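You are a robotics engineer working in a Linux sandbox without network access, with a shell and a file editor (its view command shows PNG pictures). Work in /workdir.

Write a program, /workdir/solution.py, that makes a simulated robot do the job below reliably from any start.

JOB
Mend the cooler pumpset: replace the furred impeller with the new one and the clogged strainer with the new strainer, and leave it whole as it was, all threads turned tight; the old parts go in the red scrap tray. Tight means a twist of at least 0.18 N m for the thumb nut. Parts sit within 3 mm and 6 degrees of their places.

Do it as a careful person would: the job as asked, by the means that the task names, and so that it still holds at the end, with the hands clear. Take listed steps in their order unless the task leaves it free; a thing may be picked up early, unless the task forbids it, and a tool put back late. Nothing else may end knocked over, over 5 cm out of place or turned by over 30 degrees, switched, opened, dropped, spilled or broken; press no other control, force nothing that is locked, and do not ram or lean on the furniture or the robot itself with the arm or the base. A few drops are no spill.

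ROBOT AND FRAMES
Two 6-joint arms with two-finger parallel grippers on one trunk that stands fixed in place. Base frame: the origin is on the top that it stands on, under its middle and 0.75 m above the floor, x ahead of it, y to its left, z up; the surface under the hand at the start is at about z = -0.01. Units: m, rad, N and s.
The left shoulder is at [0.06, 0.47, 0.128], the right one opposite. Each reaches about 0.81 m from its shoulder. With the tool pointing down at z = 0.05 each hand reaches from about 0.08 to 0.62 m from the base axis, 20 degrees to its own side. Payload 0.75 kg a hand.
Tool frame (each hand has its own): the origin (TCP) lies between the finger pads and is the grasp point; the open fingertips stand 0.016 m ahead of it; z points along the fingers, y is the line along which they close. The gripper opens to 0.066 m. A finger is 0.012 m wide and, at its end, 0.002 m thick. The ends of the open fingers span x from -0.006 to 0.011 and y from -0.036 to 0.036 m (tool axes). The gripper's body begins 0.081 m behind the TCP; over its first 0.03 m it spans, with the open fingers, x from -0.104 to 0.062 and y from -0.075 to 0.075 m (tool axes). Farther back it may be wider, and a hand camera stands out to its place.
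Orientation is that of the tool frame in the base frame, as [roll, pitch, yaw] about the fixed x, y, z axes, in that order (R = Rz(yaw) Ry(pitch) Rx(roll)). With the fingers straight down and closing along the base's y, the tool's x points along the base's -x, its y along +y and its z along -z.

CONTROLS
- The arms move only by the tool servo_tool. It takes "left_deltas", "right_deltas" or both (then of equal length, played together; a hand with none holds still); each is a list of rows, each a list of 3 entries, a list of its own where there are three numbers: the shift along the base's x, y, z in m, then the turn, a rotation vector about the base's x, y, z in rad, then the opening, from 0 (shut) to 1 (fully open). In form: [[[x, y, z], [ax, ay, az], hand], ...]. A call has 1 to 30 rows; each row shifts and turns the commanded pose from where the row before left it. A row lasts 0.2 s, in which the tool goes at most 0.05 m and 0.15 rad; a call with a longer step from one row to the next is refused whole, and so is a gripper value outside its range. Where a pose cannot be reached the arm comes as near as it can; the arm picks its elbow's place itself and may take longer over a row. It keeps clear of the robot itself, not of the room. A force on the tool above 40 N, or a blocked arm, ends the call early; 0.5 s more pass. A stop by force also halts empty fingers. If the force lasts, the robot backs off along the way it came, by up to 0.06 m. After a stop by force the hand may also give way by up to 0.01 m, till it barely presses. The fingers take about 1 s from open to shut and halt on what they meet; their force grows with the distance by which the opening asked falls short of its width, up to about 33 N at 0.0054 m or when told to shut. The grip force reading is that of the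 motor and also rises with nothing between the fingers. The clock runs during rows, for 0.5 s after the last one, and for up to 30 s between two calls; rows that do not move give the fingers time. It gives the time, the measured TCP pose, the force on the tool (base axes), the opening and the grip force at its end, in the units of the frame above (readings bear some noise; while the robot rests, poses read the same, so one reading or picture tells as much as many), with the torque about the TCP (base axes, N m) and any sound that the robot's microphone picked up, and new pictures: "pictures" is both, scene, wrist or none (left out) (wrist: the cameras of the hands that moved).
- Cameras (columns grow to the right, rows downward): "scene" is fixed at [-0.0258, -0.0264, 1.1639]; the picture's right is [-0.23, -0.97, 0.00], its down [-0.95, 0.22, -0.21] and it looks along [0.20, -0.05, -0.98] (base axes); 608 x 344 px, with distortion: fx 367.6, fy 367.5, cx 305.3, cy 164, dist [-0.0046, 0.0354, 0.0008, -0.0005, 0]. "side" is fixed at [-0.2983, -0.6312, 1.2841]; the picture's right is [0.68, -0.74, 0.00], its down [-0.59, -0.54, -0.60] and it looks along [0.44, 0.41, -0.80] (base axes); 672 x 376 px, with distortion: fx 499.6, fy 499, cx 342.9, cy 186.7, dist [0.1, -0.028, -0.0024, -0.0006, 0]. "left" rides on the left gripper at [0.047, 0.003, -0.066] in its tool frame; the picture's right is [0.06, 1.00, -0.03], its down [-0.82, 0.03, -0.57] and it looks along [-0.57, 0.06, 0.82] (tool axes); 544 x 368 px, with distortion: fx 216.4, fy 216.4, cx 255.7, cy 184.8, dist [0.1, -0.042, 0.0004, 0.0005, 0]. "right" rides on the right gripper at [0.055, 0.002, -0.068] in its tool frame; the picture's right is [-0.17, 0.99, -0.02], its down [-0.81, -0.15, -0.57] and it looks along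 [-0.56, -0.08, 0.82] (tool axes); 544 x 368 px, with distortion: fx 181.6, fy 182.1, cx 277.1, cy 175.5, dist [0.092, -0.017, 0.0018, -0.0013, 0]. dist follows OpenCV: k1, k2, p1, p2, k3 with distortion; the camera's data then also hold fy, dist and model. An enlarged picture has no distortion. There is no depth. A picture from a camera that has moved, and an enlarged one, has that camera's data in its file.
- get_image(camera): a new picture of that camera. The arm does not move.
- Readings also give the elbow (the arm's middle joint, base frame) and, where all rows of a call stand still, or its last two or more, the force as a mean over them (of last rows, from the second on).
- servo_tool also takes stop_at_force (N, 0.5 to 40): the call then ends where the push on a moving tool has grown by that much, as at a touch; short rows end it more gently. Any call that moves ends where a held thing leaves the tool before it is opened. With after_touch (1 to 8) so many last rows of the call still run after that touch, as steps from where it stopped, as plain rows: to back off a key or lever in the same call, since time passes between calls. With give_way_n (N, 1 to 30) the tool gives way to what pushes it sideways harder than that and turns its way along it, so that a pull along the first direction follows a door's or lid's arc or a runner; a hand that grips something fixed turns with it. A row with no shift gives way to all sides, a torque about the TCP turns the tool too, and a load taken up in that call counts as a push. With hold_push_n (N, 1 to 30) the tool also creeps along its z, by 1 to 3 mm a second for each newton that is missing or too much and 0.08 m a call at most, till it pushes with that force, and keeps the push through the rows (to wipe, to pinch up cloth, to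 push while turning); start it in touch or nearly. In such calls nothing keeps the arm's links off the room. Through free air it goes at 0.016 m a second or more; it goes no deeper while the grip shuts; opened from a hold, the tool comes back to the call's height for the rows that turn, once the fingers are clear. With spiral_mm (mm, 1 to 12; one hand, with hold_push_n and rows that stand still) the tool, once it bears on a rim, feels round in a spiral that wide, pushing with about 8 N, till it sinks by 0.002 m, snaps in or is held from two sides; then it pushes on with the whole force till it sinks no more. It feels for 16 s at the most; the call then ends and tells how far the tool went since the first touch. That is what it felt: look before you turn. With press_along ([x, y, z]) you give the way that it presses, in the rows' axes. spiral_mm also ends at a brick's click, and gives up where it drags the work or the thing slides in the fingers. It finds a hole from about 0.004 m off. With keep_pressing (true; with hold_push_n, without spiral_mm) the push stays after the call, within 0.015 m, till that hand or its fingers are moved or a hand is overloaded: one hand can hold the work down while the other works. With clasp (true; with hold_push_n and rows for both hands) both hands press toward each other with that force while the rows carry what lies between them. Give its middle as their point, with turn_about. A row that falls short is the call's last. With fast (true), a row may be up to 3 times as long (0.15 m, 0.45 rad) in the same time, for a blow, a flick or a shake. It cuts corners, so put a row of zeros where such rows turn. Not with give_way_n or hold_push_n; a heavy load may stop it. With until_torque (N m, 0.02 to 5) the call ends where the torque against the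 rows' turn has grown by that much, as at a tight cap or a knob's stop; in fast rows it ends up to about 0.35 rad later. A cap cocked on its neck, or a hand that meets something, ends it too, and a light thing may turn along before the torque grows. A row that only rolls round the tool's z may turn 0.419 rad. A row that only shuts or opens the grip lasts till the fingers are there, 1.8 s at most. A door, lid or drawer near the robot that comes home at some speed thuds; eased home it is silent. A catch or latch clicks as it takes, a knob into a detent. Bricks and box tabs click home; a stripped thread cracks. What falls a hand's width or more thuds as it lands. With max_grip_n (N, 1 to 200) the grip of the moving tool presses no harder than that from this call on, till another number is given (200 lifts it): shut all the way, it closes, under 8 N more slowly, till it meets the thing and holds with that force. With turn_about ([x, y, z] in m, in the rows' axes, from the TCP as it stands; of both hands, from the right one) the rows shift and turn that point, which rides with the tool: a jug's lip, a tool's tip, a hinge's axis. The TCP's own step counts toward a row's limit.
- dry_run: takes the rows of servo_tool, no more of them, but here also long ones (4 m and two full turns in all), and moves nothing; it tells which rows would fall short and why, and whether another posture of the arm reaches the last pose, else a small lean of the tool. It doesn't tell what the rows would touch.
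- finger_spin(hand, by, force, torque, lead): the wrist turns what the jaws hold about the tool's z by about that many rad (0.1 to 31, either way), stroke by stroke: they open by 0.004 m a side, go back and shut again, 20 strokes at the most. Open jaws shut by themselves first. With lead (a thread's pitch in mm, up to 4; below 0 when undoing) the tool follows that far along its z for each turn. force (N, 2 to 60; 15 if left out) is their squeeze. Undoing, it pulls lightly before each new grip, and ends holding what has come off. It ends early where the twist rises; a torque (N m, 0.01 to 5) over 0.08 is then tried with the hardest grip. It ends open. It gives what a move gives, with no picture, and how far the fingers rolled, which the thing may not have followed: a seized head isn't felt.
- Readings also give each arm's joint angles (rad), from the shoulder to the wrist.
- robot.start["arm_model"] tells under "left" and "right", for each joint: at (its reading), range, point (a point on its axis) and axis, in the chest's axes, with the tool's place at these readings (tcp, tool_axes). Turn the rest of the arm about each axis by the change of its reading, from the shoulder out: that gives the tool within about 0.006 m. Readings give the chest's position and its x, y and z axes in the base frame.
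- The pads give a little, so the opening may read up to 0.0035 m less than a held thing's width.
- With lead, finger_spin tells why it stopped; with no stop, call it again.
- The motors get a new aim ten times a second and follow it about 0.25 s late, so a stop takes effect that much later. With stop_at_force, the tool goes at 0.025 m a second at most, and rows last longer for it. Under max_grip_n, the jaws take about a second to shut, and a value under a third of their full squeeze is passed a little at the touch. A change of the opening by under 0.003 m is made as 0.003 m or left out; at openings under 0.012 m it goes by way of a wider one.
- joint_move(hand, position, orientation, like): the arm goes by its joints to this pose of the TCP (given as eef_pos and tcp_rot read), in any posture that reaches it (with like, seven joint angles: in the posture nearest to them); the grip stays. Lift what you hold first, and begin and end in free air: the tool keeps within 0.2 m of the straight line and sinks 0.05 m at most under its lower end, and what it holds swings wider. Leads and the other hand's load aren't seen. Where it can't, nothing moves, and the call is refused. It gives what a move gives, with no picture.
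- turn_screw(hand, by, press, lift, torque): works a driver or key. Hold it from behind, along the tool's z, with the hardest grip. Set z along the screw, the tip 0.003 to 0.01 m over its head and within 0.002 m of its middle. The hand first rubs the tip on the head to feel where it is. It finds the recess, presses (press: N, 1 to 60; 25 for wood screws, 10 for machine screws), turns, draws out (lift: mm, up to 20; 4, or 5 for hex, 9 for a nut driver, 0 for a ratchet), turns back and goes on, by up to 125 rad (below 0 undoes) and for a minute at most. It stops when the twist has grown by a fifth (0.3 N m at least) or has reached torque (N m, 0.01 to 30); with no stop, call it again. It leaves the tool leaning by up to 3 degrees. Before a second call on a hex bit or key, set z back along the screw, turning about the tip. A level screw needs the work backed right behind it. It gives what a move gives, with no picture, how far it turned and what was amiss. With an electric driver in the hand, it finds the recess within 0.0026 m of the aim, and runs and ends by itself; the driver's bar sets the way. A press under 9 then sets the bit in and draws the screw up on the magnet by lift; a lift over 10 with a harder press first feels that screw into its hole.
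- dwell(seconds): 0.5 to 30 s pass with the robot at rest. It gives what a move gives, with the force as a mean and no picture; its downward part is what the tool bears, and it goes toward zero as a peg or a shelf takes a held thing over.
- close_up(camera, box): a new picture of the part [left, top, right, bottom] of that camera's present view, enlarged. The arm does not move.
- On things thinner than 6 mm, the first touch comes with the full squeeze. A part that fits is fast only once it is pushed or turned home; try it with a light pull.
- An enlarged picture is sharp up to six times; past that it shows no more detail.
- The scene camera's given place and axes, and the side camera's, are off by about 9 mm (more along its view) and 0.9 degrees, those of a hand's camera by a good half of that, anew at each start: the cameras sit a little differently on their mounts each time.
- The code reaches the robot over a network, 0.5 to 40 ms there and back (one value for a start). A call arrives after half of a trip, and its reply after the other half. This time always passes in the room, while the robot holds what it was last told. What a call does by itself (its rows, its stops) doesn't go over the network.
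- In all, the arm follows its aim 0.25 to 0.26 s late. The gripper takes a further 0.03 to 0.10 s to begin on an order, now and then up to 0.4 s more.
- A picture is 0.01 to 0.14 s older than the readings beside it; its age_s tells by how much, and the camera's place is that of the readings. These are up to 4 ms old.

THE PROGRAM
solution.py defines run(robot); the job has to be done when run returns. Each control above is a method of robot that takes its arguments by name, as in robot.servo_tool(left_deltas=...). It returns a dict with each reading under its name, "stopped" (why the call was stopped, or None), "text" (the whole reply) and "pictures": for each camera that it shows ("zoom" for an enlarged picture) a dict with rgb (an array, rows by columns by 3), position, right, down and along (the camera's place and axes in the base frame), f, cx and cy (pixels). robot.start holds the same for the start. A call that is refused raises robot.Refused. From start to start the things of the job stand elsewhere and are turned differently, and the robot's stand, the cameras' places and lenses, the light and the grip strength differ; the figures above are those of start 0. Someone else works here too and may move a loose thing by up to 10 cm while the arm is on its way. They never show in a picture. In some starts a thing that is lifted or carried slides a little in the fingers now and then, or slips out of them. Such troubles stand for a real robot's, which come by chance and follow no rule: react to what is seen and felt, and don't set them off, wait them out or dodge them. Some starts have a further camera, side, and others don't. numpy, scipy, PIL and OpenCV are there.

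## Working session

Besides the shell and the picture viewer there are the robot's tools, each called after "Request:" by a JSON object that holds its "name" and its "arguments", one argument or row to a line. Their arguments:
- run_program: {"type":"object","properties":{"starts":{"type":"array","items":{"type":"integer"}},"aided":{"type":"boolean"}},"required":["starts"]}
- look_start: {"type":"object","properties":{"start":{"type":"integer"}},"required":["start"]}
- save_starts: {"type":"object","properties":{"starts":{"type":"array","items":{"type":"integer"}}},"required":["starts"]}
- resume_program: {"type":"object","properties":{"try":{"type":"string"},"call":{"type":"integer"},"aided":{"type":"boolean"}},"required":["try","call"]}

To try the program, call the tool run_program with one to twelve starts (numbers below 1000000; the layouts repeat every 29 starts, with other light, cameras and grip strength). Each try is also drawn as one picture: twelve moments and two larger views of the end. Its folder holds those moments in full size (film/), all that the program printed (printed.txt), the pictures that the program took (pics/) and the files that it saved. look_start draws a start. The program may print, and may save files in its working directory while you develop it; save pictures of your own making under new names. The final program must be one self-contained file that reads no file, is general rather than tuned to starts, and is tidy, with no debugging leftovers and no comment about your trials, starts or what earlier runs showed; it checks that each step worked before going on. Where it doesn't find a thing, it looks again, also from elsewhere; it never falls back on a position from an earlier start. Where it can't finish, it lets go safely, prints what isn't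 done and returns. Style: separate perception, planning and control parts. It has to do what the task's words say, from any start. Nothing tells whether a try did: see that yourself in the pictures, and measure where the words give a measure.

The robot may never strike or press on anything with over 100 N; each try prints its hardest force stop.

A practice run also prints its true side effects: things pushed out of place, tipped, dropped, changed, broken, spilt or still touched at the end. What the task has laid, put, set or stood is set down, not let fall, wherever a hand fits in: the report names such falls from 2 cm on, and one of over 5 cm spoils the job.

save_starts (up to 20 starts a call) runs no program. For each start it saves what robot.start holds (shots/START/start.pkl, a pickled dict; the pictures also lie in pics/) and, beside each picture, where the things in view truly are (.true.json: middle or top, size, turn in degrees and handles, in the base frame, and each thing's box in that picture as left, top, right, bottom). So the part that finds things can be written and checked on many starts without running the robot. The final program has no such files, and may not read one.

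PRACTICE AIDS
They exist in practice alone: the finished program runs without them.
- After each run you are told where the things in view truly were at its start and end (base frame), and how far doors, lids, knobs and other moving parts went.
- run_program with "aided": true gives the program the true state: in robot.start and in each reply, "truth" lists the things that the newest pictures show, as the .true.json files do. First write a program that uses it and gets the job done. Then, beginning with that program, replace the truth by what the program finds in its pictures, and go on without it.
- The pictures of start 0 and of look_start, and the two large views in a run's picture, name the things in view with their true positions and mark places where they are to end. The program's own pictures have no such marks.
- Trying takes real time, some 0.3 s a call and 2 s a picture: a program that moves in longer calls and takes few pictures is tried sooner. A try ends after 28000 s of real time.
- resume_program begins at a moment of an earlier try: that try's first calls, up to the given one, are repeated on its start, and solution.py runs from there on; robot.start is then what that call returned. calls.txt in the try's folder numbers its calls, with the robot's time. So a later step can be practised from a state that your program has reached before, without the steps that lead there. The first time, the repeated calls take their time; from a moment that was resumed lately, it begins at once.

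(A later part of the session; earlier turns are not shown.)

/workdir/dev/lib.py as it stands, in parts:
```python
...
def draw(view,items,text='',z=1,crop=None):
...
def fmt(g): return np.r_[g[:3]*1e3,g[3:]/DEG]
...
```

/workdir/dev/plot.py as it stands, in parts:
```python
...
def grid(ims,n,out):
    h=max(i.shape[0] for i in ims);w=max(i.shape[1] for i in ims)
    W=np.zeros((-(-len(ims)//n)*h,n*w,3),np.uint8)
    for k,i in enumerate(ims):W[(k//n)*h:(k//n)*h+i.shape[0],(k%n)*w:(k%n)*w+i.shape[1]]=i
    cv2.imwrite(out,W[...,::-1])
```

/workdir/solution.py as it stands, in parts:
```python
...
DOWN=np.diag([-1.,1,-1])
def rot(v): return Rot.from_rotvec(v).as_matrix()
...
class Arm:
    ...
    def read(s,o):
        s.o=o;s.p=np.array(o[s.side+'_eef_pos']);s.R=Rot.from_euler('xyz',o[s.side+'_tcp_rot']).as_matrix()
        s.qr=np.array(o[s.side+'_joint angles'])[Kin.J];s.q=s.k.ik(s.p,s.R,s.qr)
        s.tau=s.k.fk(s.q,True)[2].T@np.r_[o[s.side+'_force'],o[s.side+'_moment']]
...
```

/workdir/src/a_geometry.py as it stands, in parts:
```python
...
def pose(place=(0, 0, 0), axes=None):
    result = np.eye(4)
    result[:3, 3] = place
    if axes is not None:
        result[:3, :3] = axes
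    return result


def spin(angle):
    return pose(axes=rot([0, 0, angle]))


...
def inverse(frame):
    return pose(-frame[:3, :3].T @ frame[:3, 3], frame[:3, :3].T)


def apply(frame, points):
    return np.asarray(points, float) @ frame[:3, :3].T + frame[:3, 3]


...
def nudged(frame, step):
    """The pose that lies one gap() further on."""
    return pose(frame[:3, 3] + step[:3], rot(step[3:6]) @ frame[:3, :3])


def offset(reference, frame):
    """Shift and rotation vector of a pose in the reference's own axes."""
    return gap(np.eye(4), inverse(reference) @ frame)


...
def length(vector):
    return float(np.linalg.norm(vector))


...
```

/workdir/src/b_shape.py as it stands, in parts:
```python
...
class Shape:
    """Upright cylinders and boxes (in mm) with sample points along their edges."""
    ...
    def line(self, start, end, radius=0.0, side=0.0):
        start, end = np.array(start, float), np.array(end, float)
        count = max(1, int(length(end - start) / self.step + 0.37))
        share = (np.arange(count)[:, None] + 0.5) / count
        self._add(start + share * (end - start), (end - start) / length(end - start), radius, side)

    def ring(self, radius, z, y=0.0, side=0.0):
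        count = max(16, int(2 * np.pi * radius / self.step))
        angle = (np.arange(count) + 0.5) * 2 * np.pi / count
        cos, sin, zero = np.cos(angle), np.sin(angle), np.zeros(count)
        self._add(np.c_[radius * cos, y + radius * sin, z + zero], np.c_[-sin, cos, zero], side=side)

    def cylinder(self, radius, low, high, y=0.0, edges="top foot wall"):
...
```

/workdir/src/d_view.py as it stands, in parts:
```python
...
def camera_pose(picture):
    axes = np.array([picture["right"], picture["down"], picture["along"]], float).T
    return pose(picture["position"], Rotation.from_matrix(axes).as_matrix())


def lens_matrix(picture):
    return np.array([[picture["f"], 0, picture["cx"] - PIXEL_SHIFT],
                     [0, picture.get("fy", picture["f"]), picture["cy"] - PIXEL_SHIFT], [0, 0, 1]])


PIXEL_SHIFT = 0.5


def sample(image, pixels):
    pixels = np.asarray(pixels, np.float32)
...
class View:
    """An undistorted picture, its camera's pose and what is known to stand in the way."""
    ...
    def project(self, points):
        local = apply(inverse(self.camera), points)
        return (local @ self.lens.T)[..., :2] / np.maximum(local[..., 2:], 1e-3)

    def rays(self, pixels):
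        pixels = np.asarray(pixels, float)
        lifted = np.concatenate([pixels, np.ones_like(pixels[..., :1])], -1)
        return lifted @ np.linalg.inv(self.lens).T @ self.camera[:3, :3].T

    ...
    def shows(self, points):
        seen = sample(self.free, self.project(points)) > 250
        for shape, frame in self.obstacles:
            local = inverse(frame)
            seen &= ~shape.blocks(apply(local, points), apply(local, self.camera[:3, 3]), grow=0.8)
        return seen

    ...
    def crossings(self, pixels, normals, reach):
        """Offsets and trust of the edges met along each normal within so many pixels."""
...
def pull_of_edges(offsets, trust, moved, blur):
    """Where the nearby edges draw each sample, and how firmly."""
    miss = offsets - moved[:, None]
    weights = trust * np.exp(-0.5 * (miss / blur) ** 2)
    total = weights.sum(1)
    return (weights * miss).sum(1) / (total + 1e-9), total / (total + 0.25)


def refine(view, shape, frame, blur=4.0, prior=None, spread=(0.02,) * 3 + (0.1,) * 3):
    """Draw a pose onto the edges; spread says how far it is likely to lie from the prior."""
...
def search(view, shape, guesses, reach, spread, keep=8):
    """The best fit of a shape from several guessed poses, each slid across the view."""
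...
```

View /workdir/pics/m.png

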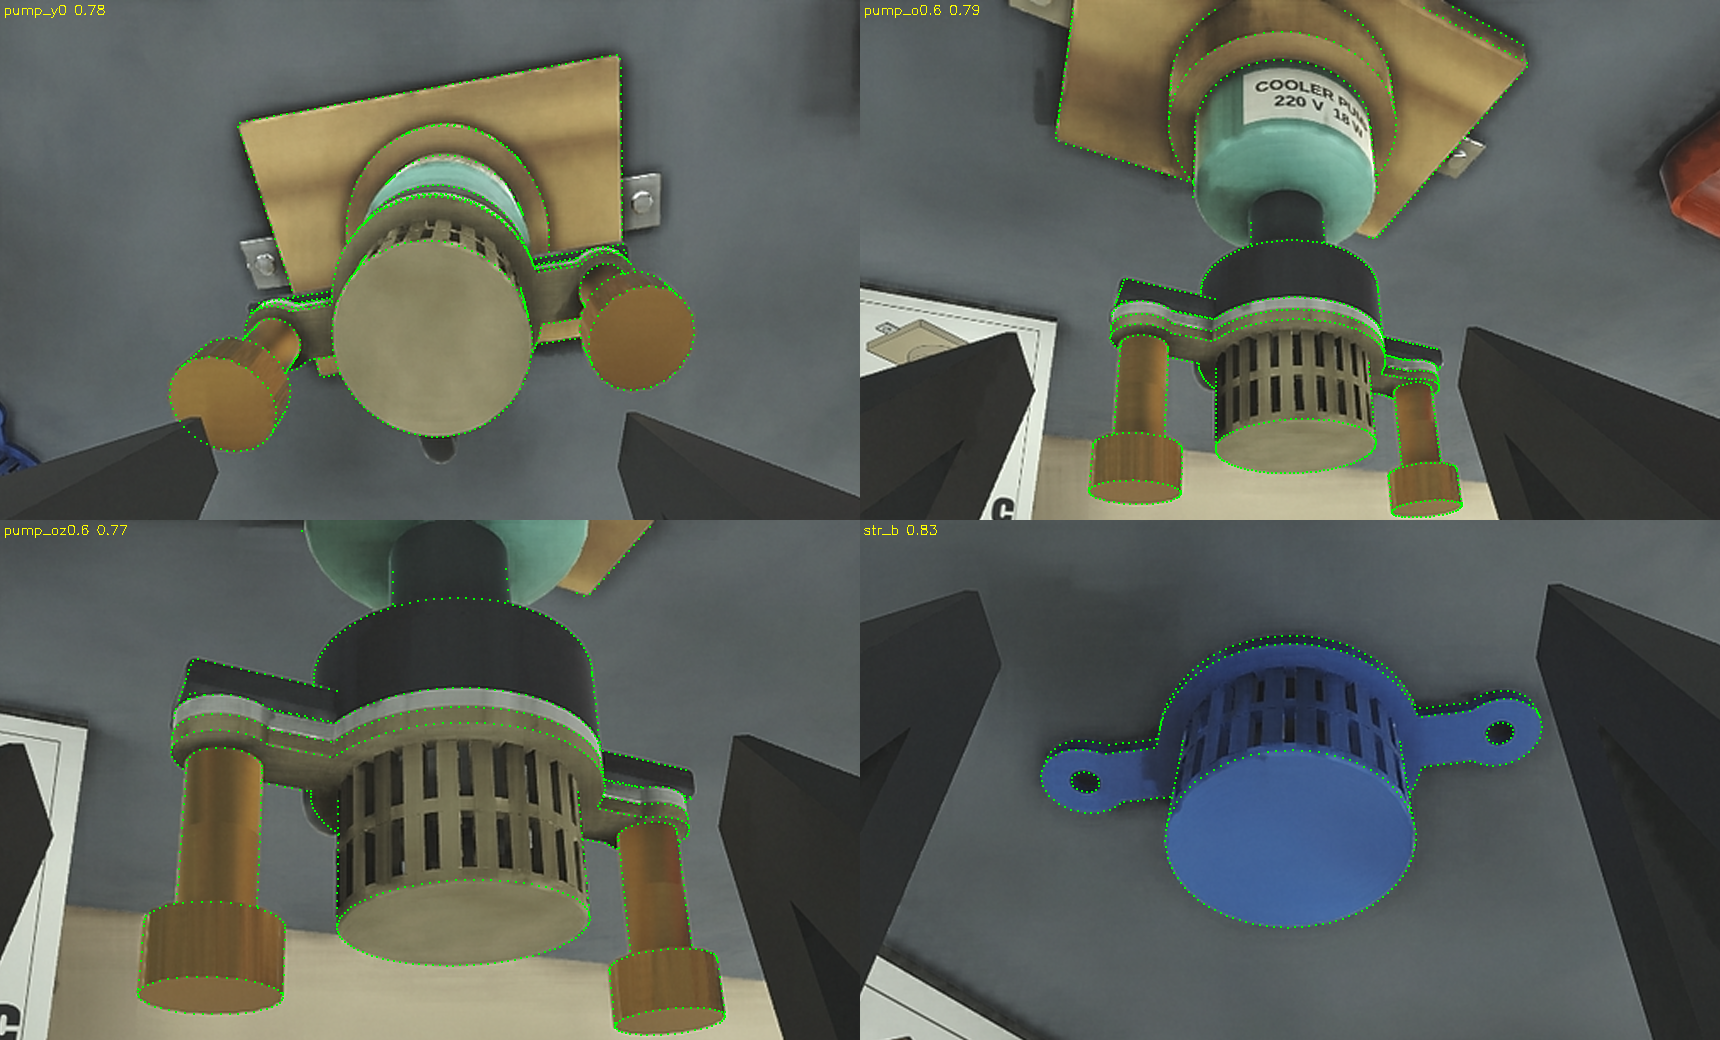

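```bash
cd /workdir/dev; cat > cal3.py <<'E'
from lib import *
from scipy.optimize import least_squares
D,pobs=pickle.load(open('cal2.pkl','rb'))
def tool(o,side): return pose(o[side+'_eef_pos'],Rotation.from_euler('xyz',o[side+'_tcp_rot']).as_matrix())
obs=[];cams={}
for s in (1,6,9,3):
    S,L=pickle.load(open(f'../runs/006_start{s}/log.pkl','rb'))
    for tag,o,p in L:
        if tag[:2]!='f_':continue
        side=tag.split('_')[1];M=inverse(tool(o,side))@camera_pose(p)
        M0=inverse(tool(S,side))@camera_pose(S['pictures'][side]);cams[(s,side)]=M0
        if s==6:print(tag,fmt(gap(M0,M)),o[side+'_gripper_width'])
        obs.append(dict(key=(s,side),tag=tag,view=View(p,M0),w=o[side+'_gripper_width']))
        if s==6 and tag=='f_right_1':
            v=obs[-1]['view'];r=v.rays([(388,105),(381,134),(466,368),(544,195),(170,105),(177,134),(82,368)]);e=M0[:3,3]
            print((e+r*((np.sign(r[:,1:2])*.033-e[1])/r[:,1:2]))*1e3)
pickle.dump((obs,cams),open('cal3.pkl','wb'))
for s in (1,6,9,3):
    O=[o for o in pobs if o['key']==s and o['tag'].startswith('pump_y')]
    def res(x):
        C=nudged(np.eye(4),x[:6]);P=nudged(O[0]['T'],x[6:])
        return np.concatenate([gap(P,tool(o['o'],'right')@C@inverse(tool(o['o'],'right'))@o['T'])/([.0002]*3+[.002]*3) for o in O]+[x[:6]/([.005]*3+[.01]*3)])
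    r=least_squares(res,np.zeros(12),x_scale=.001);print(s,fmt(r.x[:6]),r.fun[:24].round(1))
E
python3 cal3.py
```

```text
f_right_0.3 [-0.06 -0.71 -0.25 -0.01  0.06 -0.01] 0.0194
f_right_1 [-0.06 -0.71 -0.25 -0.    0.05  0.02] 0.066
[[ 13.49  33.     5.49]
 [  4.37  33.     6.1 ]
 [ -5.13  33.   -47.13]
 [ 24.99  33.   -42.91]
 [  5.21 -33.    23.76]
 [ -6.31 -33.    24.19]
 [-19.79 -33.   -43.52]]
f_right_full [-0.06 -0.71 -0.25 -0.    0.05  0.02] 0.066
f_right_tip [-0.06 -0.71 -0.25 -0.    0.05  0.02] 0.066
f_left_0.3 [ 0.2  -0.15 -0.41  0.06  0.05  0.03] 0.0194
f_left_1 [ 0.19 -0.25 -0.32  0.04  0.05 -0.02] 0.066
f_left_full [ 0.19 -0.25 -0.32  0.04  0.05 -0.02] 0.066
f_left_tip [ 0.19 -0.25 -0.32  0.04  0.05 -0.02] 0.066
1 [-0.88  1.51  1.   -0.34  0.36  0.07] [-0.8  0.6  0.  -0.1  0.1  0.2  0.9  0.1 -0.8  0.1  0.1  0.6 -0.1 -0.3  0.2  0.2 -0.3 -1.  -0.  -0.5  0.5 -0.2  0.1  0.1]
6 [-0.15 -2.86 -0.72 -0.2  -0.35 -0.02] [ 0.2 -0.3  1.1 -0.1  0.2  0.2 -0.4 -0.1  0.9 -0.1  0.1 -0.1 -0.1  0.3  0.1  0.1 -0.1 -0.1  0.3  0.1 -2.1  0.1 -0.1  0. ]
9 [ 0.36  1.25  0.71  0.62 -0.37  0.02] [-0.2 -0.5  0.1 -0.3 -0.1  1.1 -0.4  0.4 -0.4  0.1  0.3 -0.4  0.3  0.2 -0.4  0.3  0.2 -0.2  0.3 -0.1  0.6 -0.  -0.5 -0.5]
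3 [-1.04  2.82  1.38  0.02 -0.51  0.07] [-1.1 -0.5 -0.3 -0.3 -0.2  0.8  0.   0.4  0.9  0.1  0.4 -0.3 -0.   0.8 -0.6  0.1 -0.1 -0.4  1.1 -0.8  0.1  0.1 -0.1 -0.1]
```

```bash
cd /workdir/dev; cat > cal4.py <<'E'
from lib import *
def tool(o,side): return pose(o[side+'_eef_pos'],Rotation.from_euler('xyz',o[side+'_tcp_rot']).as_matrix())
for s in (1,6):
    S,L=pickle.load(open(f'../runs/006_start{s}/log.pkl','rb'))
    M0=inverse(tool(S,'right'))@camera_pose(S['pictures']['right'])
    for tag,o,p in L:
        if 'left' in tag or 'scene' in tag or 'side' in tag: continue
        print(s,tag,fmt(gap(M0,inverse(tool(o,'right'))@camera_pose(p))))
L=pickle.load(open(glob.glob('../runs/004*/log.pkl')[0],'rb'))
S,_=pickle.load(open(f'../runs/006_start1/log.pkl','rb'));M0=inverse(tool(S,'right'))@camera_pose(S['pictures']['right'])
for tag,o,p in L[:14]: print(tag,fmt(gap(M0,inverse(tool(o,'right'))@camera_pose(p))))
E
python3 cal4.py; head -12 ../runs/004*/calls.txt | cut -c1-150
```

```text
1 f_right_0.3 [-0.16  0.15 -0.27  0.05 -0.03  0.06]
1 f_right_1 [-0.09  0.02 -0.28 -0.   -0.02  0.03]
1 f_right_full [-0.09  0.02 -0.28 -0.   -0.02  0.03]
1 f_right_tip [-0.09  0.02 -0.28 -0.   -0.02  0.03]
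1 pump_y-1.5 [-0.26  0.09 -0.21  0.09  0.06  0.01]
1 pump_y0 [-0.2  -0.1  -0.39 -0.03 -0.01 -0.01]
1 pump_y1.5 [ 0.21  0.05 -0.26  0.08 -0.05 -0.04]
1 pump_y3 [-0.08  0.22 -0.33  0.09 -0.03 -0.07]
1 pump_o0.6 [ 0.06 -0.02  0.21  0.04 -0.03 -0.02]
1 pump_oz0.6 [ 0.06 -0.02  0.21  0.04 -0.03 -0.02]
1 pump_o1.2 [-0.12  0.05 -0.79  0.04  0.    0.05]
1 pump_oz1.2 [-0.12  0.05 -0.79  0.04  0.    0.06]
1 str_a [-0.36  0.29 -0.1   0.08 -0.04  0.  ]
1 str_b [ 0.1  -0.06 -0.51  0.01 -0.02 -0.01]
1 imp_a [-0.03  0.07 -0.14  0.03 -0.02 -0.01]
1 imp_b [ 0.14 -0.08  0.08  0.04 -0.1   0.04]
6 f_right_0.3 [-0.06 -0.71 -0.25 -0.01  0.06 -0.01]
6 f_right_1 [-0.06 -0.71 -0.25 -0.    0.05  0.02]
6 f_right_full [-0.06 -0.71 -0.25 -0.    0.05  0.02]
6 f_right_tip [-0.06 -0.71 -0.25 -0.    0.05  0.02]
6 pump_y-1.5 [-0.27 -0.55 -0.07 -0.04 -0.03  0.02]
6 pump_y0 [-0.1  -0.3  -0.37 -0.04 -0.01 -0.03]
6 pump_y1.5 [ 0.06 -0.25  0.05  0.    0.01  0.01]
6 pump_y3 [ 0.08 -0.4   0.12 -0.01 -0.06 -0.02]
6 pump_o0.6 [ 0.01 -0.54  0.16 -0.1  -0.08 -0.01]
6 pump_oz0.6 [ 0.01 -0.54  0.16 -0.1  -0.08 -0.01]
6 pump_o1.2 [ 0.1  -0.51  0.12 -0.1  -0.07  0.06]
6 pump_oz1.2 [ 0.1  -0.51  0.12 -0.1  -0.07  0.06]
6 str_a [-0.04 -0.47  0.07 -0.08 -0.01  0.02]
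6 str_b [ 0.01 -0.31 -0.18  0.03 -0.02 -0.01]
6 imp_a [ 0.02 -0.33  0.53 -0.03 -0.07 -0.04]
6 imp_b [ 0.21 -0.34 -0.05 -0.01  0.07  0.01]
a [-0.09  0.19 -0.22  0.01 -0.02  0.02]
az [-0.09  0.19 -0.22  0.01 -0.02  0.02]
b [ 0.12 -0.22 -0.1  -0.01 -0.04 -0.05]
bz [ 0.12 -0.22 -0.1  -0.01 -0.04 -0.05]
c [-0.41  0.17 -0.11 -0.01 -0.01  0.01]
cz [-0.51  0.27 -0.01 -0.02 -0.02  0.01]
y-1.5 [-0.22  0.13  0.05  0.14  0.03  0.03]
y-1.5z [-0.22  0.13  0.05  0.14  0.03  0.05]
y-0.75 [ 0.09  0.27  0.03  0.08 -0.01 -0.03]
y-0.75z [ 0.09  0.27  0.03  0.09 -0.02 -0.06]
y0.75 [-0.09  0.18 -0.3   0.04 -0.01 -0.04]
y0.75z [-0.09  0.18 -0.3   0.04 -0.01 -0.08]
y1.5 [-0.15  0.04 -0.11  0.02 -0.12 -0.06]
y1.5z [-0.15  0.04 -0.11  0.02 -0.12 -0.07]
1 2.0 s servo_tool
2 2.7 s servo_tool
3 4.2 s servo_tool
4 4.2 s get_image
5 4.3 s close_up
6 5.0 s servo_tool
7 5.8 s servo_tool
8 6.5 s servo_tool
9 7.2 s servo_tool
10 8.0 s servo_tool
11 8.7 s servo_tool
12 9.4 s servo_tool
```

```bash
cd /workdir/dev; cat > cal5.py <<'E'
from lib import *
from scipy.optimize import least_squares
D,pobs=pickle.load(open('cal2.pkl','rb'));obs,cams=pickle.load(open('cal3.pkl','rb'))
def tool(o,side): return pose(o[side+'_eef_pos'],Rotation.from_euler('xyz',o[side+'_tcp_rot']).as_matrix())
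names=['ax','bx','bz','by','cy','x1','y1','x3','y3','x2']
F0=np.array([6,-6,16,0,2,-15,0.5,17,38,18.]*2)
def lines(F,w):
    out=[]
    for sg,f in((1,F[:10]),(-1,F[10:])):
        ax,bx,bz,by,cy,x1,y1,x3,y3,x2=f;h=w*500
        P=lambda x,y,z:np.array([x,sg*(h+y),z])
        out+=[(P(ax,0,16),P(bx,by,bz)),(P(bx,by,bz),P(x1,y1,-30)),(P(ax,cy,16),P(x3,y3,-25))]
    return out
def shape(F,w):
    s=Shape();s.step=.7
    for a,b in lines(F,w):s.line(a,b)
    return s
keys=list(cams);X={k:np.zeros(6) for k in keys};F=F0.copy();ps=0
sh=np.linspace(.05,.95,30)[:,None]
def pts(F,w): return np.vstack([a+sh*(b-a) for a,b in lines(F,w)])*MM,np.vstack([sh*0+(b-a) for a,b in lines(F,w)])*MM
for k in keys:
    o=[o for o in obs if o['key']==k and o['tag'].endswith('_1')][0]
    f=search(o['view'],shape(F,o['w']),[pose(cams[k][:3,2]*d) for d in(-.004,0,.004)],.01,[.004]*3+[.004]*3)
    X[k]=gap(np.eye(4),inverse(f.frame))
PO={s:[(tool(o['o'],'right'),inverse(o['view'].camera)@o['T']) for o in pobs if o['key']==s and o['tag'].startswith('pump_y')] for s in(1,6,9,3)}
for blur in(8,6,4,3,2,1.5,1,1):
    for o in obs:
        v=o['view'];v.camera=nudged(np.eye(4),X[o['key']])@cams[o['key']];P,T=pts(F,o['w']);px=v.project(P)+ps;a=v.project(P+T*.01)+ps-px;a/=np.linalg.norm(a,axis=1)[:,None];n=a[:,::-1]*[1,-1]
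        off,tr=v.crossings(px,n,np.ceil(2.5*blur+2));miss,w=pull_of_edges(off,tr,np.zeros(len(P)),blur)
        o['as']=(px+n*miss[:,None],n,np.sqrt(w*v.shows(P))/blur)
    def res(x):
        F=x[:20];r=[(F-F0)/8];C={}
        for i,k in enumerate(keys):
            d=x[21+6*i:27+6*i];C[k]=nudged(np.eye(4),d)@cams[k];r.append(gap(cams[k],C[k])/([.003]*3+[.005]*3))
        for o in obs:
            o['view'].camera=C[o['key']];t,n,w=o['as'];r.append(((o['view'].project(pts(F,o['w'])[0])+x[20]-t)*n).sum(1)*w)
        for s,O in PO.items():
            G=np.array([gap(O[0][0]@cams[(s,'right')]@O[0][1],t@C[(s,'right')]@c) for t,c in O]);r.append(((G-G.mean(0))/([.0001]*3+[.001]*3)).ravel())
        return np.concatenate(r)
    r=least_squares(res,np.r_[F,ps,np.concatenate([X[k] for k in keys])],x_scale=np.r_[np.ones(21),np.ones(48)*.001],max_nfev=8)
    F=r.x[:20];ps=r.x[20];X={k:r.x[21+6*i:27+6*i] for i,k in enumerate(keys)};res(r.x)
print(names);print(F.reshape(2,10),ps,np.sqrt((r.fun**2).mean()))
for k in keys:print(k,fmt(X[k]),fmt(gap(cams[k],nudged(np.eye(4),X[k])@cams[k])))
grid([draw(o['view'],[(shape(F,o['w']),np.eye(4))],o['tag']) for o in obs if o['key'] in((6,'right'),(9,'left')) and 'full' not in o['tag']],3,'../pics/m.png')
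E
time python3 cal5.py
```

```text
['ax', 'bx', 'bz', 'by', 'cy', 'x1', 'y1', 'x3', 'y3', 'x2']
[[  8.92  -1.33  15.74  -0.06  -1.01 -18.02   4.7   19.12  60.    18.  ]
 [  7.    -1.19  15.95  -0.19   1.93 -18.28   4.64  18.21  58.47  18.  ]] 0.34216553198122135 0.3255318795375277
(1, 'right') [-1.04  1.65 -1.5  -0.26  0.38 -0.48] [-1.4   0.94 -1.87 -0.26  0.38 -0.48]
(1, 'left') [-5.37  5.21 -1.27  0.31 -0.54 -0.45] [-4.76  5.21 -0.85  0.31 -0.54 -0.45]
(6, 'right') [-0.24 -3.32 -0.22 -0.25 -0.37  0.1 ] [ 0.18 -3.53  0.05 -0.25 -0.37  0.1 ]
(6, 'left') [10.78  4.83 -1.28 -0.    0.15 -0.13] [10.61  4.72 -1.4  -0.    0.15 -0.13]
(9, 'right') [ 0.5   1.11  1.49  0.56 -0.55  0.81] [ 1.14  2.45  1.96  0.56 -0.55  0.81]
(9, 'left') [ 3.31  7.75 -3.02 -0.16  0.1   0.13] [ 3.2   7.68 -3.1  -0.16  0.1   0.13]
(3, 'right') [-1.08  2.68 -1.89  0.1  -0.53 -0.12] [-0.45  2.69 -1.44  0.1  -0.53 -0.12]
(3, 'left') [-2.39 -0.17 -1.43 -0.15  0.05  0.06] [-2.44 -0.29 -1.46 -0.15  0.05  0.06]
real	0m12.657s
user	0m16.347s
sys	0m0.440s
```

View /workdir/pics/m.png

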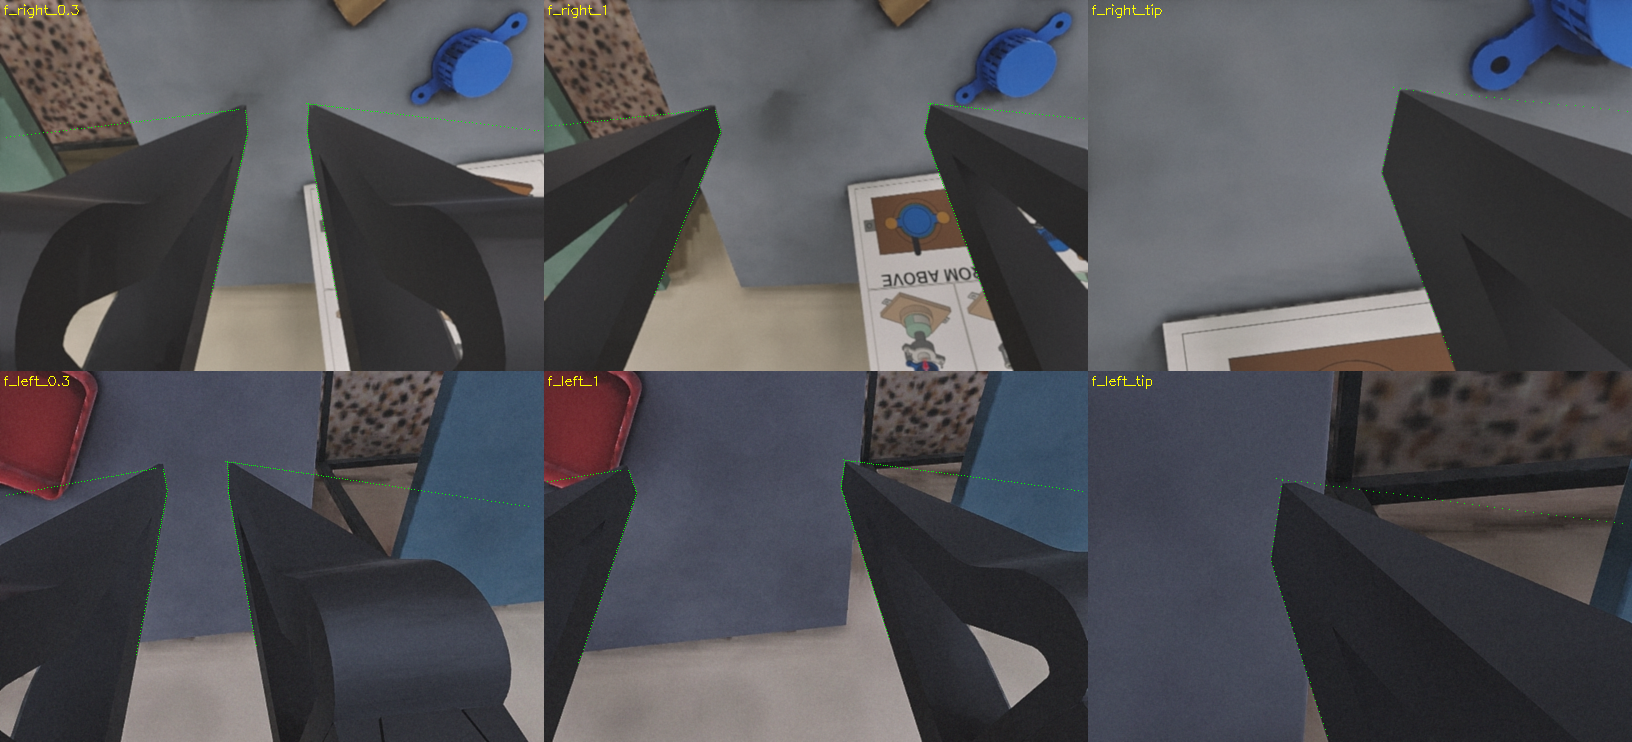

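```bash
cd /workdir/dev; sed -i 's/^F0=.*/F0=np.array([8.5,-1.3,16,0,1.5,-18,4.6,13,20,18.]*2)/; s/for blur in(8,6/for blur in(12,10,8,6/' cal5.py; python3 cal5.py
```

```text
['ax', 'bx', 'bz', 'by', 'cy', 'x1', 'y1', 'x3', 'y3', 'x2']
[[  8.74  -1.33  15.78  -0.09   1.22 -17.97   4.63  16.75  19.55  18.  ]
 [  8.48  -1.21  15.97  -0.15   1.67 -18.23   4.68  16.54  19.99  18.  ]] 0.37780474547730053 0.2917902908458721
(1, 'right') [-1.11  1.63 -1.55 -0.27  0.4  -0.4 ] [-1.5   0.98 -1.94 -0.27  0.4  -0.4 ]
(1, 'left') [-9.17  2.16  4.73 -0.12 -0.15 -0.07] [-9.01  1.97  4.85 -0.12 -0.15 -0.07]
(6, 'right') [-0.23 -3.35 -0.21 -0.26 -0.37  0.14] [ 0.19 -3.53  0.07 -0.26 -0.37  0.14]
(6, 'left') [10.8   4.83 -1.24  0.02  0.21 -0.09] [10.56  4.78 -1.42  0.02  0.21 -0.09]
(9, 'right') [ 0.53  1.11  1.54  0.56 -0.56  0.94] [ 1.18  2.56  2.02  0.56 -0.56  0.94]
(9, 'left') [ 3.44  7.68 -2.96 -0.26  0.16 -0.07] [ 3.25  7.31 -3.1  -0.26  0.16 -0.07]
(3, 'right') [-1.06  2.69 -1.78  0.11 -0.54  0.1 ] [-0.45  2.89 -1.32  0.11 -0.54  0.1 ]
(3, 'left') [-2.39 -0.19 -1.41 -0.17 -0.07  0.05] [-2.29 -0.34 -1.32 -0.17 -0.07  0.05]
```

View /workdir/pics/m.png

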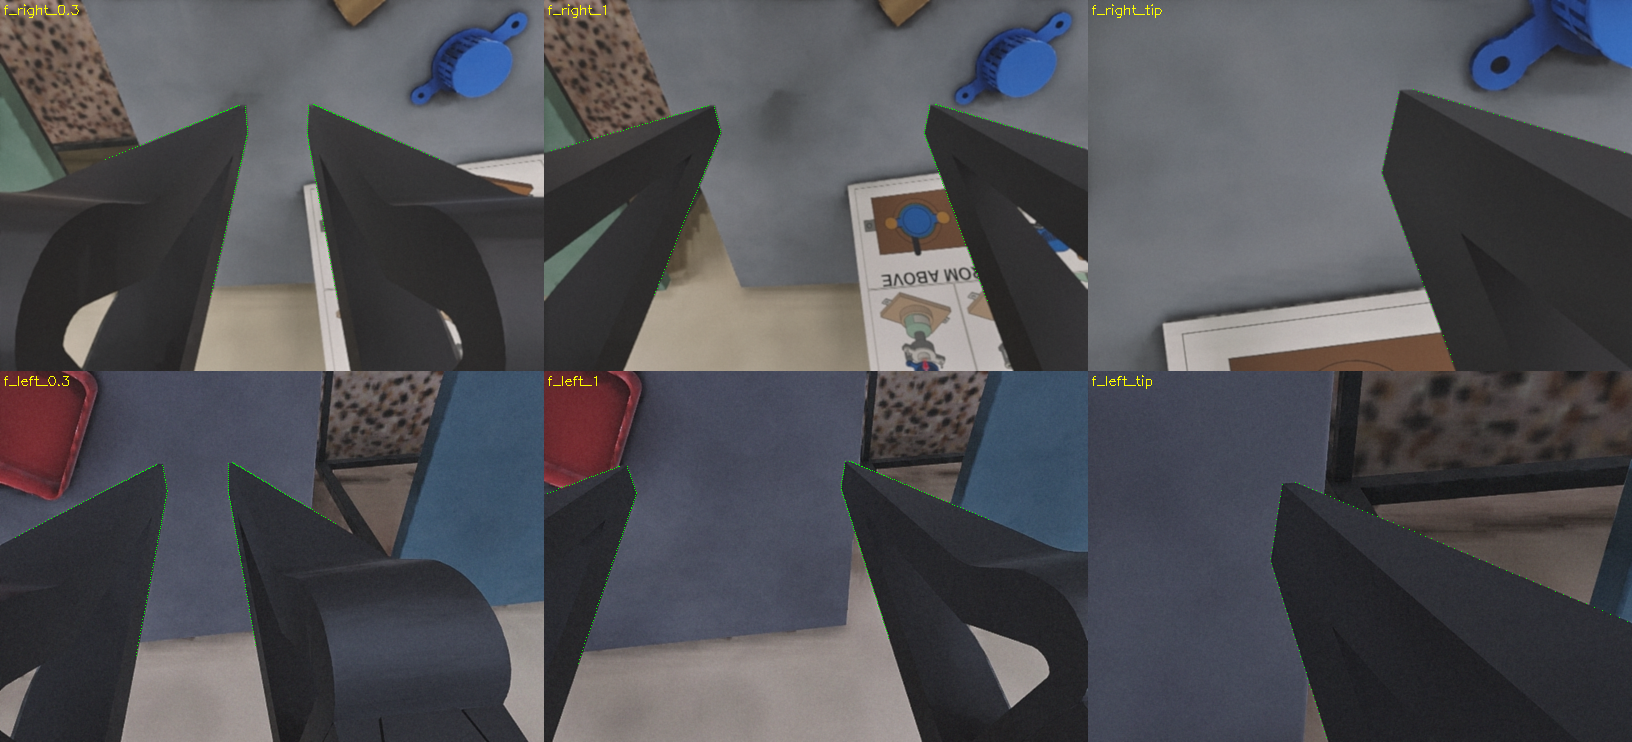

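```bash
cd /workdir/src; python3 - <<'E'
s=open('d_view.py').read()
s=s.replace(' - PIXEL_SHIFT','').replace('PIXEL_SHIFT = 0.5\n\n\n','')
open('d_view.py','w').write(s)
E
cat > c_parts.py <<'E'
# Measures in mm of a pumpset whose studs stand 100 mm apart. The pump's frame lies on the
# shaft, level with the casing's rim, with y through the studs; a part's lies in its underside.
STUD_Y = 50.0
COVER_PLATE = 4.3
STRAINER_PLATE = 3.4
NUT_SEAT = COVER_PLATE + STRAINER_PLATE
RIM_HEIGHT = 127.5
THREAD_PITCH = 0.93


def add_plate(shape, low, high):
    shape.cylinder(31.6, low, high)
    shape.box(7.6, STUD_Y, low, high)
    for y in (-STUD_Y, STUD_Y):
        shape.cylinder(10.0, low, high, y)
        shape.ring(3.2, high, y, side=1)


def add_strainer(shape, z=0.0):
    add_plate(shape, z, z + STRAINER_PLATE)
    shape.cylinder(25.9, z + STRAINER_PLATE, z + 32.9, edges="top wall")


def add_nut(shape, z=0.0, y=0.0):
    shape.cylinder(7.0, z, z + 32.9, y, edges="foot wall")
    shape.cylinder(12.2, z + 32.9, z + 46.2, y)


def add_body(shape):
    shape.cylinder(31.5, -20.9, 0)
    shape.box(8.1, 58.6, -7.5, 0)
    fine, shape.step = shape.step, 3.0
    shape.cylinder(13.6, -55, -20.9, edges="wall")
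    shape.cylinder(32.0, -60, -55, edges="")
    shape.cylinder(35.0, -95.3, -60, edges="foot wall")
    shape.cylinder(45.2, -115.4, -95.3)
    shape.box(58.0, 82.0, -125.5, -115.4)
    shape.step = fine


def finger_points(side, width, points):
    """Points given from a finger's inner face (mm), in the tool's frame (mm)."""
    return (np.array(points, float) + [0, width / MM / 2, 0]) * [1, side, 1]


def finger_shape(width):
    shape = Shape()
    shape.step = 0.7
    for side in (-1, 1):
        for ends in ([(8.6, 0, 16), (-1.3, -0.1, 15.9)], [(-1.3, -0.1, 15.9), (-18.1, 4.65, -30)],
                     [(8.6, 1.45, 16), (15.65, 17.5, -20)]):
            shape.line(*finger_points(side, width, ends))
    return shape


FINGER_OUTLINE = [(8.6, 0, 16), (8.6, 1.5, 16), (16.6, 19.8, -25), (19, 80, -24), (-25, 80, -48),
                  (-25, 6.5, -48), (-1.3, 0, 16)]


E
cat > g_arm.py <<'E'
# ======================================================================================
# Control: one arm with its hand and camera
# ======================================================================================

class Kinematics:
    JOINTS = [0, 1, 3, 4, 5, 6]

    def __init__(self, start, side):
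        model, chest = start["arm_model"][side], np.array(start["chest position"])
        self.zero = np.array(model["at"])[self.JOINTS]
        self.points = np.array(model["point"])[self.JOINTS] + chest
        self.axes = np.array(model["axis"])[self.JOINTS]
        self.axes /= np.linalg.norm(self.axes, axis=1, keepdims=True)
        self.tool = pose(model["tcp"] + chest, Rotation.from_matrix(np.transpose(model["tool_axes"])).as_matrix())
        self.shoulder = self.points[1]
        self.wrist = apply(inverse(self.tool), self.points[4])
        self.span = length(self.points[2] - self.points[1]) + length(self.points[4] - self.points[2])

    def chain(self, angles):
        """The tool's pose, and a point and the direction of each joint's axis."""
        frame, points, axes = np.eye(4), [], []
        for point, axis, turn in zip(self.points, self.axes, rot(self.axes * (angles - self.zero)[:, None])):
            points.append(apply(frame, point))
            axes.append(frame[:3, :3] @ axis)
            frame = frame @ pose(point - turn @ point, turn)
        return frame @ self.tool, np.array(points), np.array(axes)

    def forward(self, angles):
        return self.chain(angles)[0]

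    def jacobian(self, angles, point=(0, 0, 0)):
        tool, points, axes = self.chain(angles)
        return np.vstack([np.cross(axes, apply(tool, point) - points).T, axes.T])

    def solve(self, target, angles):
        angles = np.array(angles, float)
        for _ in range(40):
            error = gap(self.forward(angles), target)
            if np.abs(error).max() < 1e-6:
                break
            slopes = self.jacobian(angles)
            step = np.linalg.solve(slopes.T @ slopes + 1e-6 * np.eye(6), slopes.T @ error)
            angles += step * min(1, 0.3 / np.abs(step).max())
        return angles


class Arm:
    """Moves a soft arm, whose joints stand still until their command has taken up a slack."""

    SLACK = np.array([0.0025, 0.019, 0.005, 0.003, 0.0045, 0.005])
    JITTER = np.array([0.0006, 0.002, 0.0012, 0.001, 0.0012, 0.002])

    def __init__(self, robot, side):
        self.robot, self.side = robot, side
        self.model = Kinematics(robot.start, side)
        self.wound = np.zeros(6)
        self.opening = 1.0
        self._read(robot.start)

    def _read(self, reply):
        self.reply = reply
        turn = Rotation.from_euler("xyz", reply[self.side + "_tcp_rot"]).as_matrix()
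        self.tool = pose(reply[self.side + "_eef_pos"], turn)
        self.angles = self.model.solve(self.tool, np.array(reply[self.side + "_joint angles"])[Kinematics.JOINTS])
        self.width = reply[self.side + "_gripper_width"]
        self.force = np.array(reply[self.side + "_force"])

    def aim(self):
        return self.model.forward(self.angles + self.wound)

    def play(self, aims, rest=1, **options):
        """Lead the command through these poses, a row each, and keep count of the slack."""
        aims = [self.aim()] + list(aims)
        aims += aims[-1:] * rest
        steps = [gap(a, b) for a, b in zip(aims, aims[1:])]
        rows = [[step[:3].tolist(), step[3:].tolist(), self.opening] for step in steps]
        before = self.angles
        self._read(self.robot.servo_tool(**{self.side + "_deltas": rows}, **options))
        moved = self.angles - before
        wound = self.wound if self.reply["stopped"] else self.model.solve(aims[-1], self.angles) - self.angles
        self.wound = np.where(np.abs(moved) > 0.004, np.sign(moved) * self.SLACK, np.clip(wound, -self.SLACK, self.SLACK))
        return self.reply["stopped"]

    def line(self, target, pace=0.03, **options):
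        """Go straight to a pose, at so many metres a row."""
        way = gap(self.tool, target)
        count = int(max(1, np.ceil(length(way[:3]) / pace), np.ceil(length(way[3:]) / 0.08)))
        start, done = self.tool, 0
        while done < count:
            angles, wound, aims = self.angles, self.wound, []
            for done in range(done + 1, min(count, done + 28) + 1):
                following = self.model.solve(nudged(start, way * done / count), angles)
                wound = np.clip(wound + 4 * (following - angles), -self.SLACK, self.SLACK)
                angles = following
                aims.append(self.model.forward(angles + wound))
            if self.play(aims, **options):
                return self.reply["stopped"]
        return None

    def error(self, target, point):
        return gap(self.tool @ pose(point), target @ pose(point))

    def inch(self, target, tolerance, point=(0, 0, 0)):
        """One small step toward a pose, by those joints that gain more than their jitter costs."""
        error = self.error(target, point) / tolerance
        slopes = self.model.jacobian(self.angles, point) / tolerance[:, None]
        best, best_cost = None, np.inf
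        for choice in range(1, 64):
            used = (choice >> np.arange(6)) & 1 == 1
            step = np.zeros(6)
            normal = slopes[:, used].T @ slopes[:, used] + np.eye(used.sum()) / 0.1 ** 2
            step[used] = np.linalg.solve(normal, slopes[:, used].T @ error)
            wound = np.where(used, np.sign(step) * self.SLACK, self.wound)
            jitter = used * (self.JITTER + 0.08 * np.abs(wound - self.wound))
            cost = ((slopes @ step - error) ** 2).sum() + ((slopes * jitter) ** 2).sum()
            if cost < best_cost:
                best, best_cost = step * min(1, 0.04 / max(np.abs(step).max(), 1e-9)) + wound, cost
        return self.play([self.model.forward(self.angles + best)])

    def settle(self, target, tolerance, point=(0, 0, 0), tries=8):
        """Bring the read pose within a tolerance of the target, at a point that rides on the tool."""
        way = gap(self.tool, target)
        if length(way[:3]) > 0.008 or length(way[3:]) > 0.04:
            self.line(target, pace=0.015)
        for _ in range(tries):
            if np.abs(self.error(target, point) / tolerance).max() < 1:
                return True
            self.inch(target, tolerance, point)
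        return False

    def grip(self, width, force=200):
        self.opening = float(np.clip(width / 0.066, 0, 1))
        self.play([], rest=4, max_grip_n=force)


def tolerance(across, height, tilt, turn):
    """Tolerances in mm and degrees as a vector."""
    return np.array([across * MM, across * MM, height * MM, tilt * DEG, tilt * DEG, turn * DEG])


def zoom_box(picture, camera, points, margin=0.0):
    """The part of a camera's view that shows these points."""
    local = apply(inverse(camera), points)
    local[:, 2] = np.maximum(local[:, 2], np.linalg.norm(local[:, :2], axis=1) / 1.4)
    pixels = cv2.projectPoints(local, np.zeros(3), np.zeros(3), lens_matrix(picture),
                               np.array(picture.get("dist", np.zeros(5)), float))[0][:, 0]
    size = np.array(picture["rgb"].shape[1::-1])
    extent = np.ptp(pixels, axis=0) + 2 * margin * picture["f"] / np.median(local[:, 2])
    half = size * np.clip((extent / size).max(), 1 / 6, 0.95) / 2
    middle = np.clip((pixels.min(0) + pixels.max(0)) / 2, half, size - half)
    return [int(round(value)) for value in (*(middle - half), *(middle + half))]


class Hand(Arm):
    def __init__(self, robot, side):
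        super().__init__(robot, side)
        self.picture = robot.start["pictures"][side]
        self.mount = inverse(self.tool) @ camera_pose(self.picture)

    def view(self, points, margin=0.006, mask=True):
        camera = self.tool @ self.mount
        reply = self.robot.close_up(camera=self.side, box=zoom_box(self.picture, camera, points, margin))
        view = View(reply["pictures"]["zoom"], camera)
        for side in (-1, 1) if mask else ():
            outline = view.project(apply(self.tool, finger_points(side, self.width, FINGER_OUTLINE) * MM))
            cv2.fillPoly(view.free, [outline.round().astype(np.int32)], 0)
            cv2.polylines(view.free, [outline.round().astype(np.int32)], True, 0, 9)
        return view

    def calibrate(self):
        """Find where the camera sits from the outline of the fingers."""
        shape = finger_shape(self.width)
        view = self.view(apply(self.tool, shape.samples[:, :3] * MM), 0.004, mask=False)
        guesses = [pose(view.camera[:3, 2] * depth * MM) @ self.tool for depth in range(-12, 13, 3)]
        fit = search(view, shape, guesses, 0.016, (0.005,) * 3 + (0.005,) * 3, keep=14)
        self.mount = inverse(fit.frame) @ view.camera
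        return fit


E
cd ..; cat > dev/debug.py <<'E'
import pickle, time
np.set_printoptions(precision=2,suppress=True,linewidth=200)
def fmt(g): return np.r_[g[:3]*1e3,g[3:]/DEG]
NPIC=[0]
def dump(view,items,text):
    im=view.rgb.copy()
    for k,(sh,T) in enumerate(items):
        for p in view.outline(sh,T)[1]:
            x,y=np.round(p).astype(int);im[y,x]=[(0,255,0),(255,0,255),(0,255,255)][k%3]
    NPIC[0]+=1;cv2.putText(im,f'{NPIC[0]} {text}',(3,14),0,.45,(255,255,0));cv2.imwrite(f'v{NPIC[0]:03d}.png',im[...,::-1])
def extra(o): return [l for l in o['text'].split('\n') if not l.startswith(('left_','right_','chest','t:'))]
E
cat > dev/exp1.py <<'E'
def run(robot):
    T={t['name']:t for t in robot.start['truth'] if 'centre' in t};t=T['pump cover'];sc=t['size'][0]/.1204;u=sc*MM
    P=pose([*t['centre'][:2],t['foot_top_z'][0]])@spin((t['yaw']+90)*DEG)
    h=Hand(robot,'right');o=Hand(robot,'left');o.line(pose([.3,.47,.27])@DOWN)
    h.line(pose([.25,-.3,.25])@DOWN);h.grip(.04);f=h.calibrate();print('cal',f.support,fmt(offset(h.tool,f.frame)))
    sh=Shape(sc);add_body(sh);add_plate(sh,0,COVER_PLATE);add_strainer(sh,COVER_PLATE)
    nut=Shape(sc);nut.step=1;add_nut(nut);Z={-1:0,1:0}
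    def look(tag,first=False):
        nonlocal P
        v=h.view(apply(P,np.array([[x,y,z] for x in(-30,30) for y in(-60,60) for z in(0,50)])*u),.01 if first else 0)
        N=lambda k:P@pose([0,k*50*u,NUT_SEAT*u+Z[k]])
        if first:
            s2=Shape(sc);add_body(s2);add_strainer(s2,COVER_PLATE);add_nut(s2,NUT_SEAT,50);add_nut(s2,NUT_SEAT,-50)
            P=search(v,s2,[up(d)@P@spin(a) for d in np.arange(-.015,.016,.005) for a in(-.05,0,.05)],.03,[.02]*3+[.06]*3).frame
        v.obstacles=[(nut,N(k)) for k in Z]
        f=refine(v,sh,P,5,spread=[.005]*3+[.02]*3);d=fmt(offset(P,f.frame));P=f.frame
        v.obstacles=[(sh,P)];g=refine(v,nut,N(-1),8,spread=[.001,.001,.005,.02,.02,.001]);Z[-1]+=offset(N(-1),g.frame)[2]
        print(tag,'%.2f'%f.support,d,'nut %.2f z %.2f'%(g.support,Z[-1]*1e3),fmt(offset(N(-1),g.frame)),'tool',fmt(offset(N(-1)@DOWN,h.tool)))
        v.obstacles=[];dump(v,[(sh,P),(nut,g.frame)],tag)
    h.settle(P@pose([0,-.04,.105])@DOWN,tolerance(3,3,2,2));look('first',True)
    n=[0];pl=h.play
    def play(*a,**k):n[0]+=1;return pl(*a,**k)
    h.play=play
    for z in(85,75,75,65,55,48,48,48):
        n[0]=0;ok=h.settle(P@pose([0,-50*u,z*u+Z[-1]])@DOWN,tolerance(.3,.7,.4,1));look(f'z{z} n{n[0]} {ok}')
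    for fo in(5,15,200):
        h.grip(0,fo);print(fo,h.width,h.reply['right_grasp_force']);look('grip')
    h.grip(.036)
    for k in range(6):
        r=robot.finger_spin(hand='right',by=-12.5,lead=-THREAD_PITCH*sc,force=30);h._read(r);print(r['t'],extra(r),r['stopped'],h.width,h.angles)
        look('spin')
        if h.width<.028:break
    h.opening=0;Z[-1]+=.02;h.line(up(.02)@h.tool,.005);look('lift')
E
cat > build.sh <<'E'
#!/bin/bash
cd /workdir; cat src/[a-z]_*.py > solution.py; for f in "$@"; do cat dev/$f.py >> solution.py; done; python3 -m py_compile solution.py
E
chmod +x build.sh; ./build.sh debug exp1
```

```text
(no output)
```

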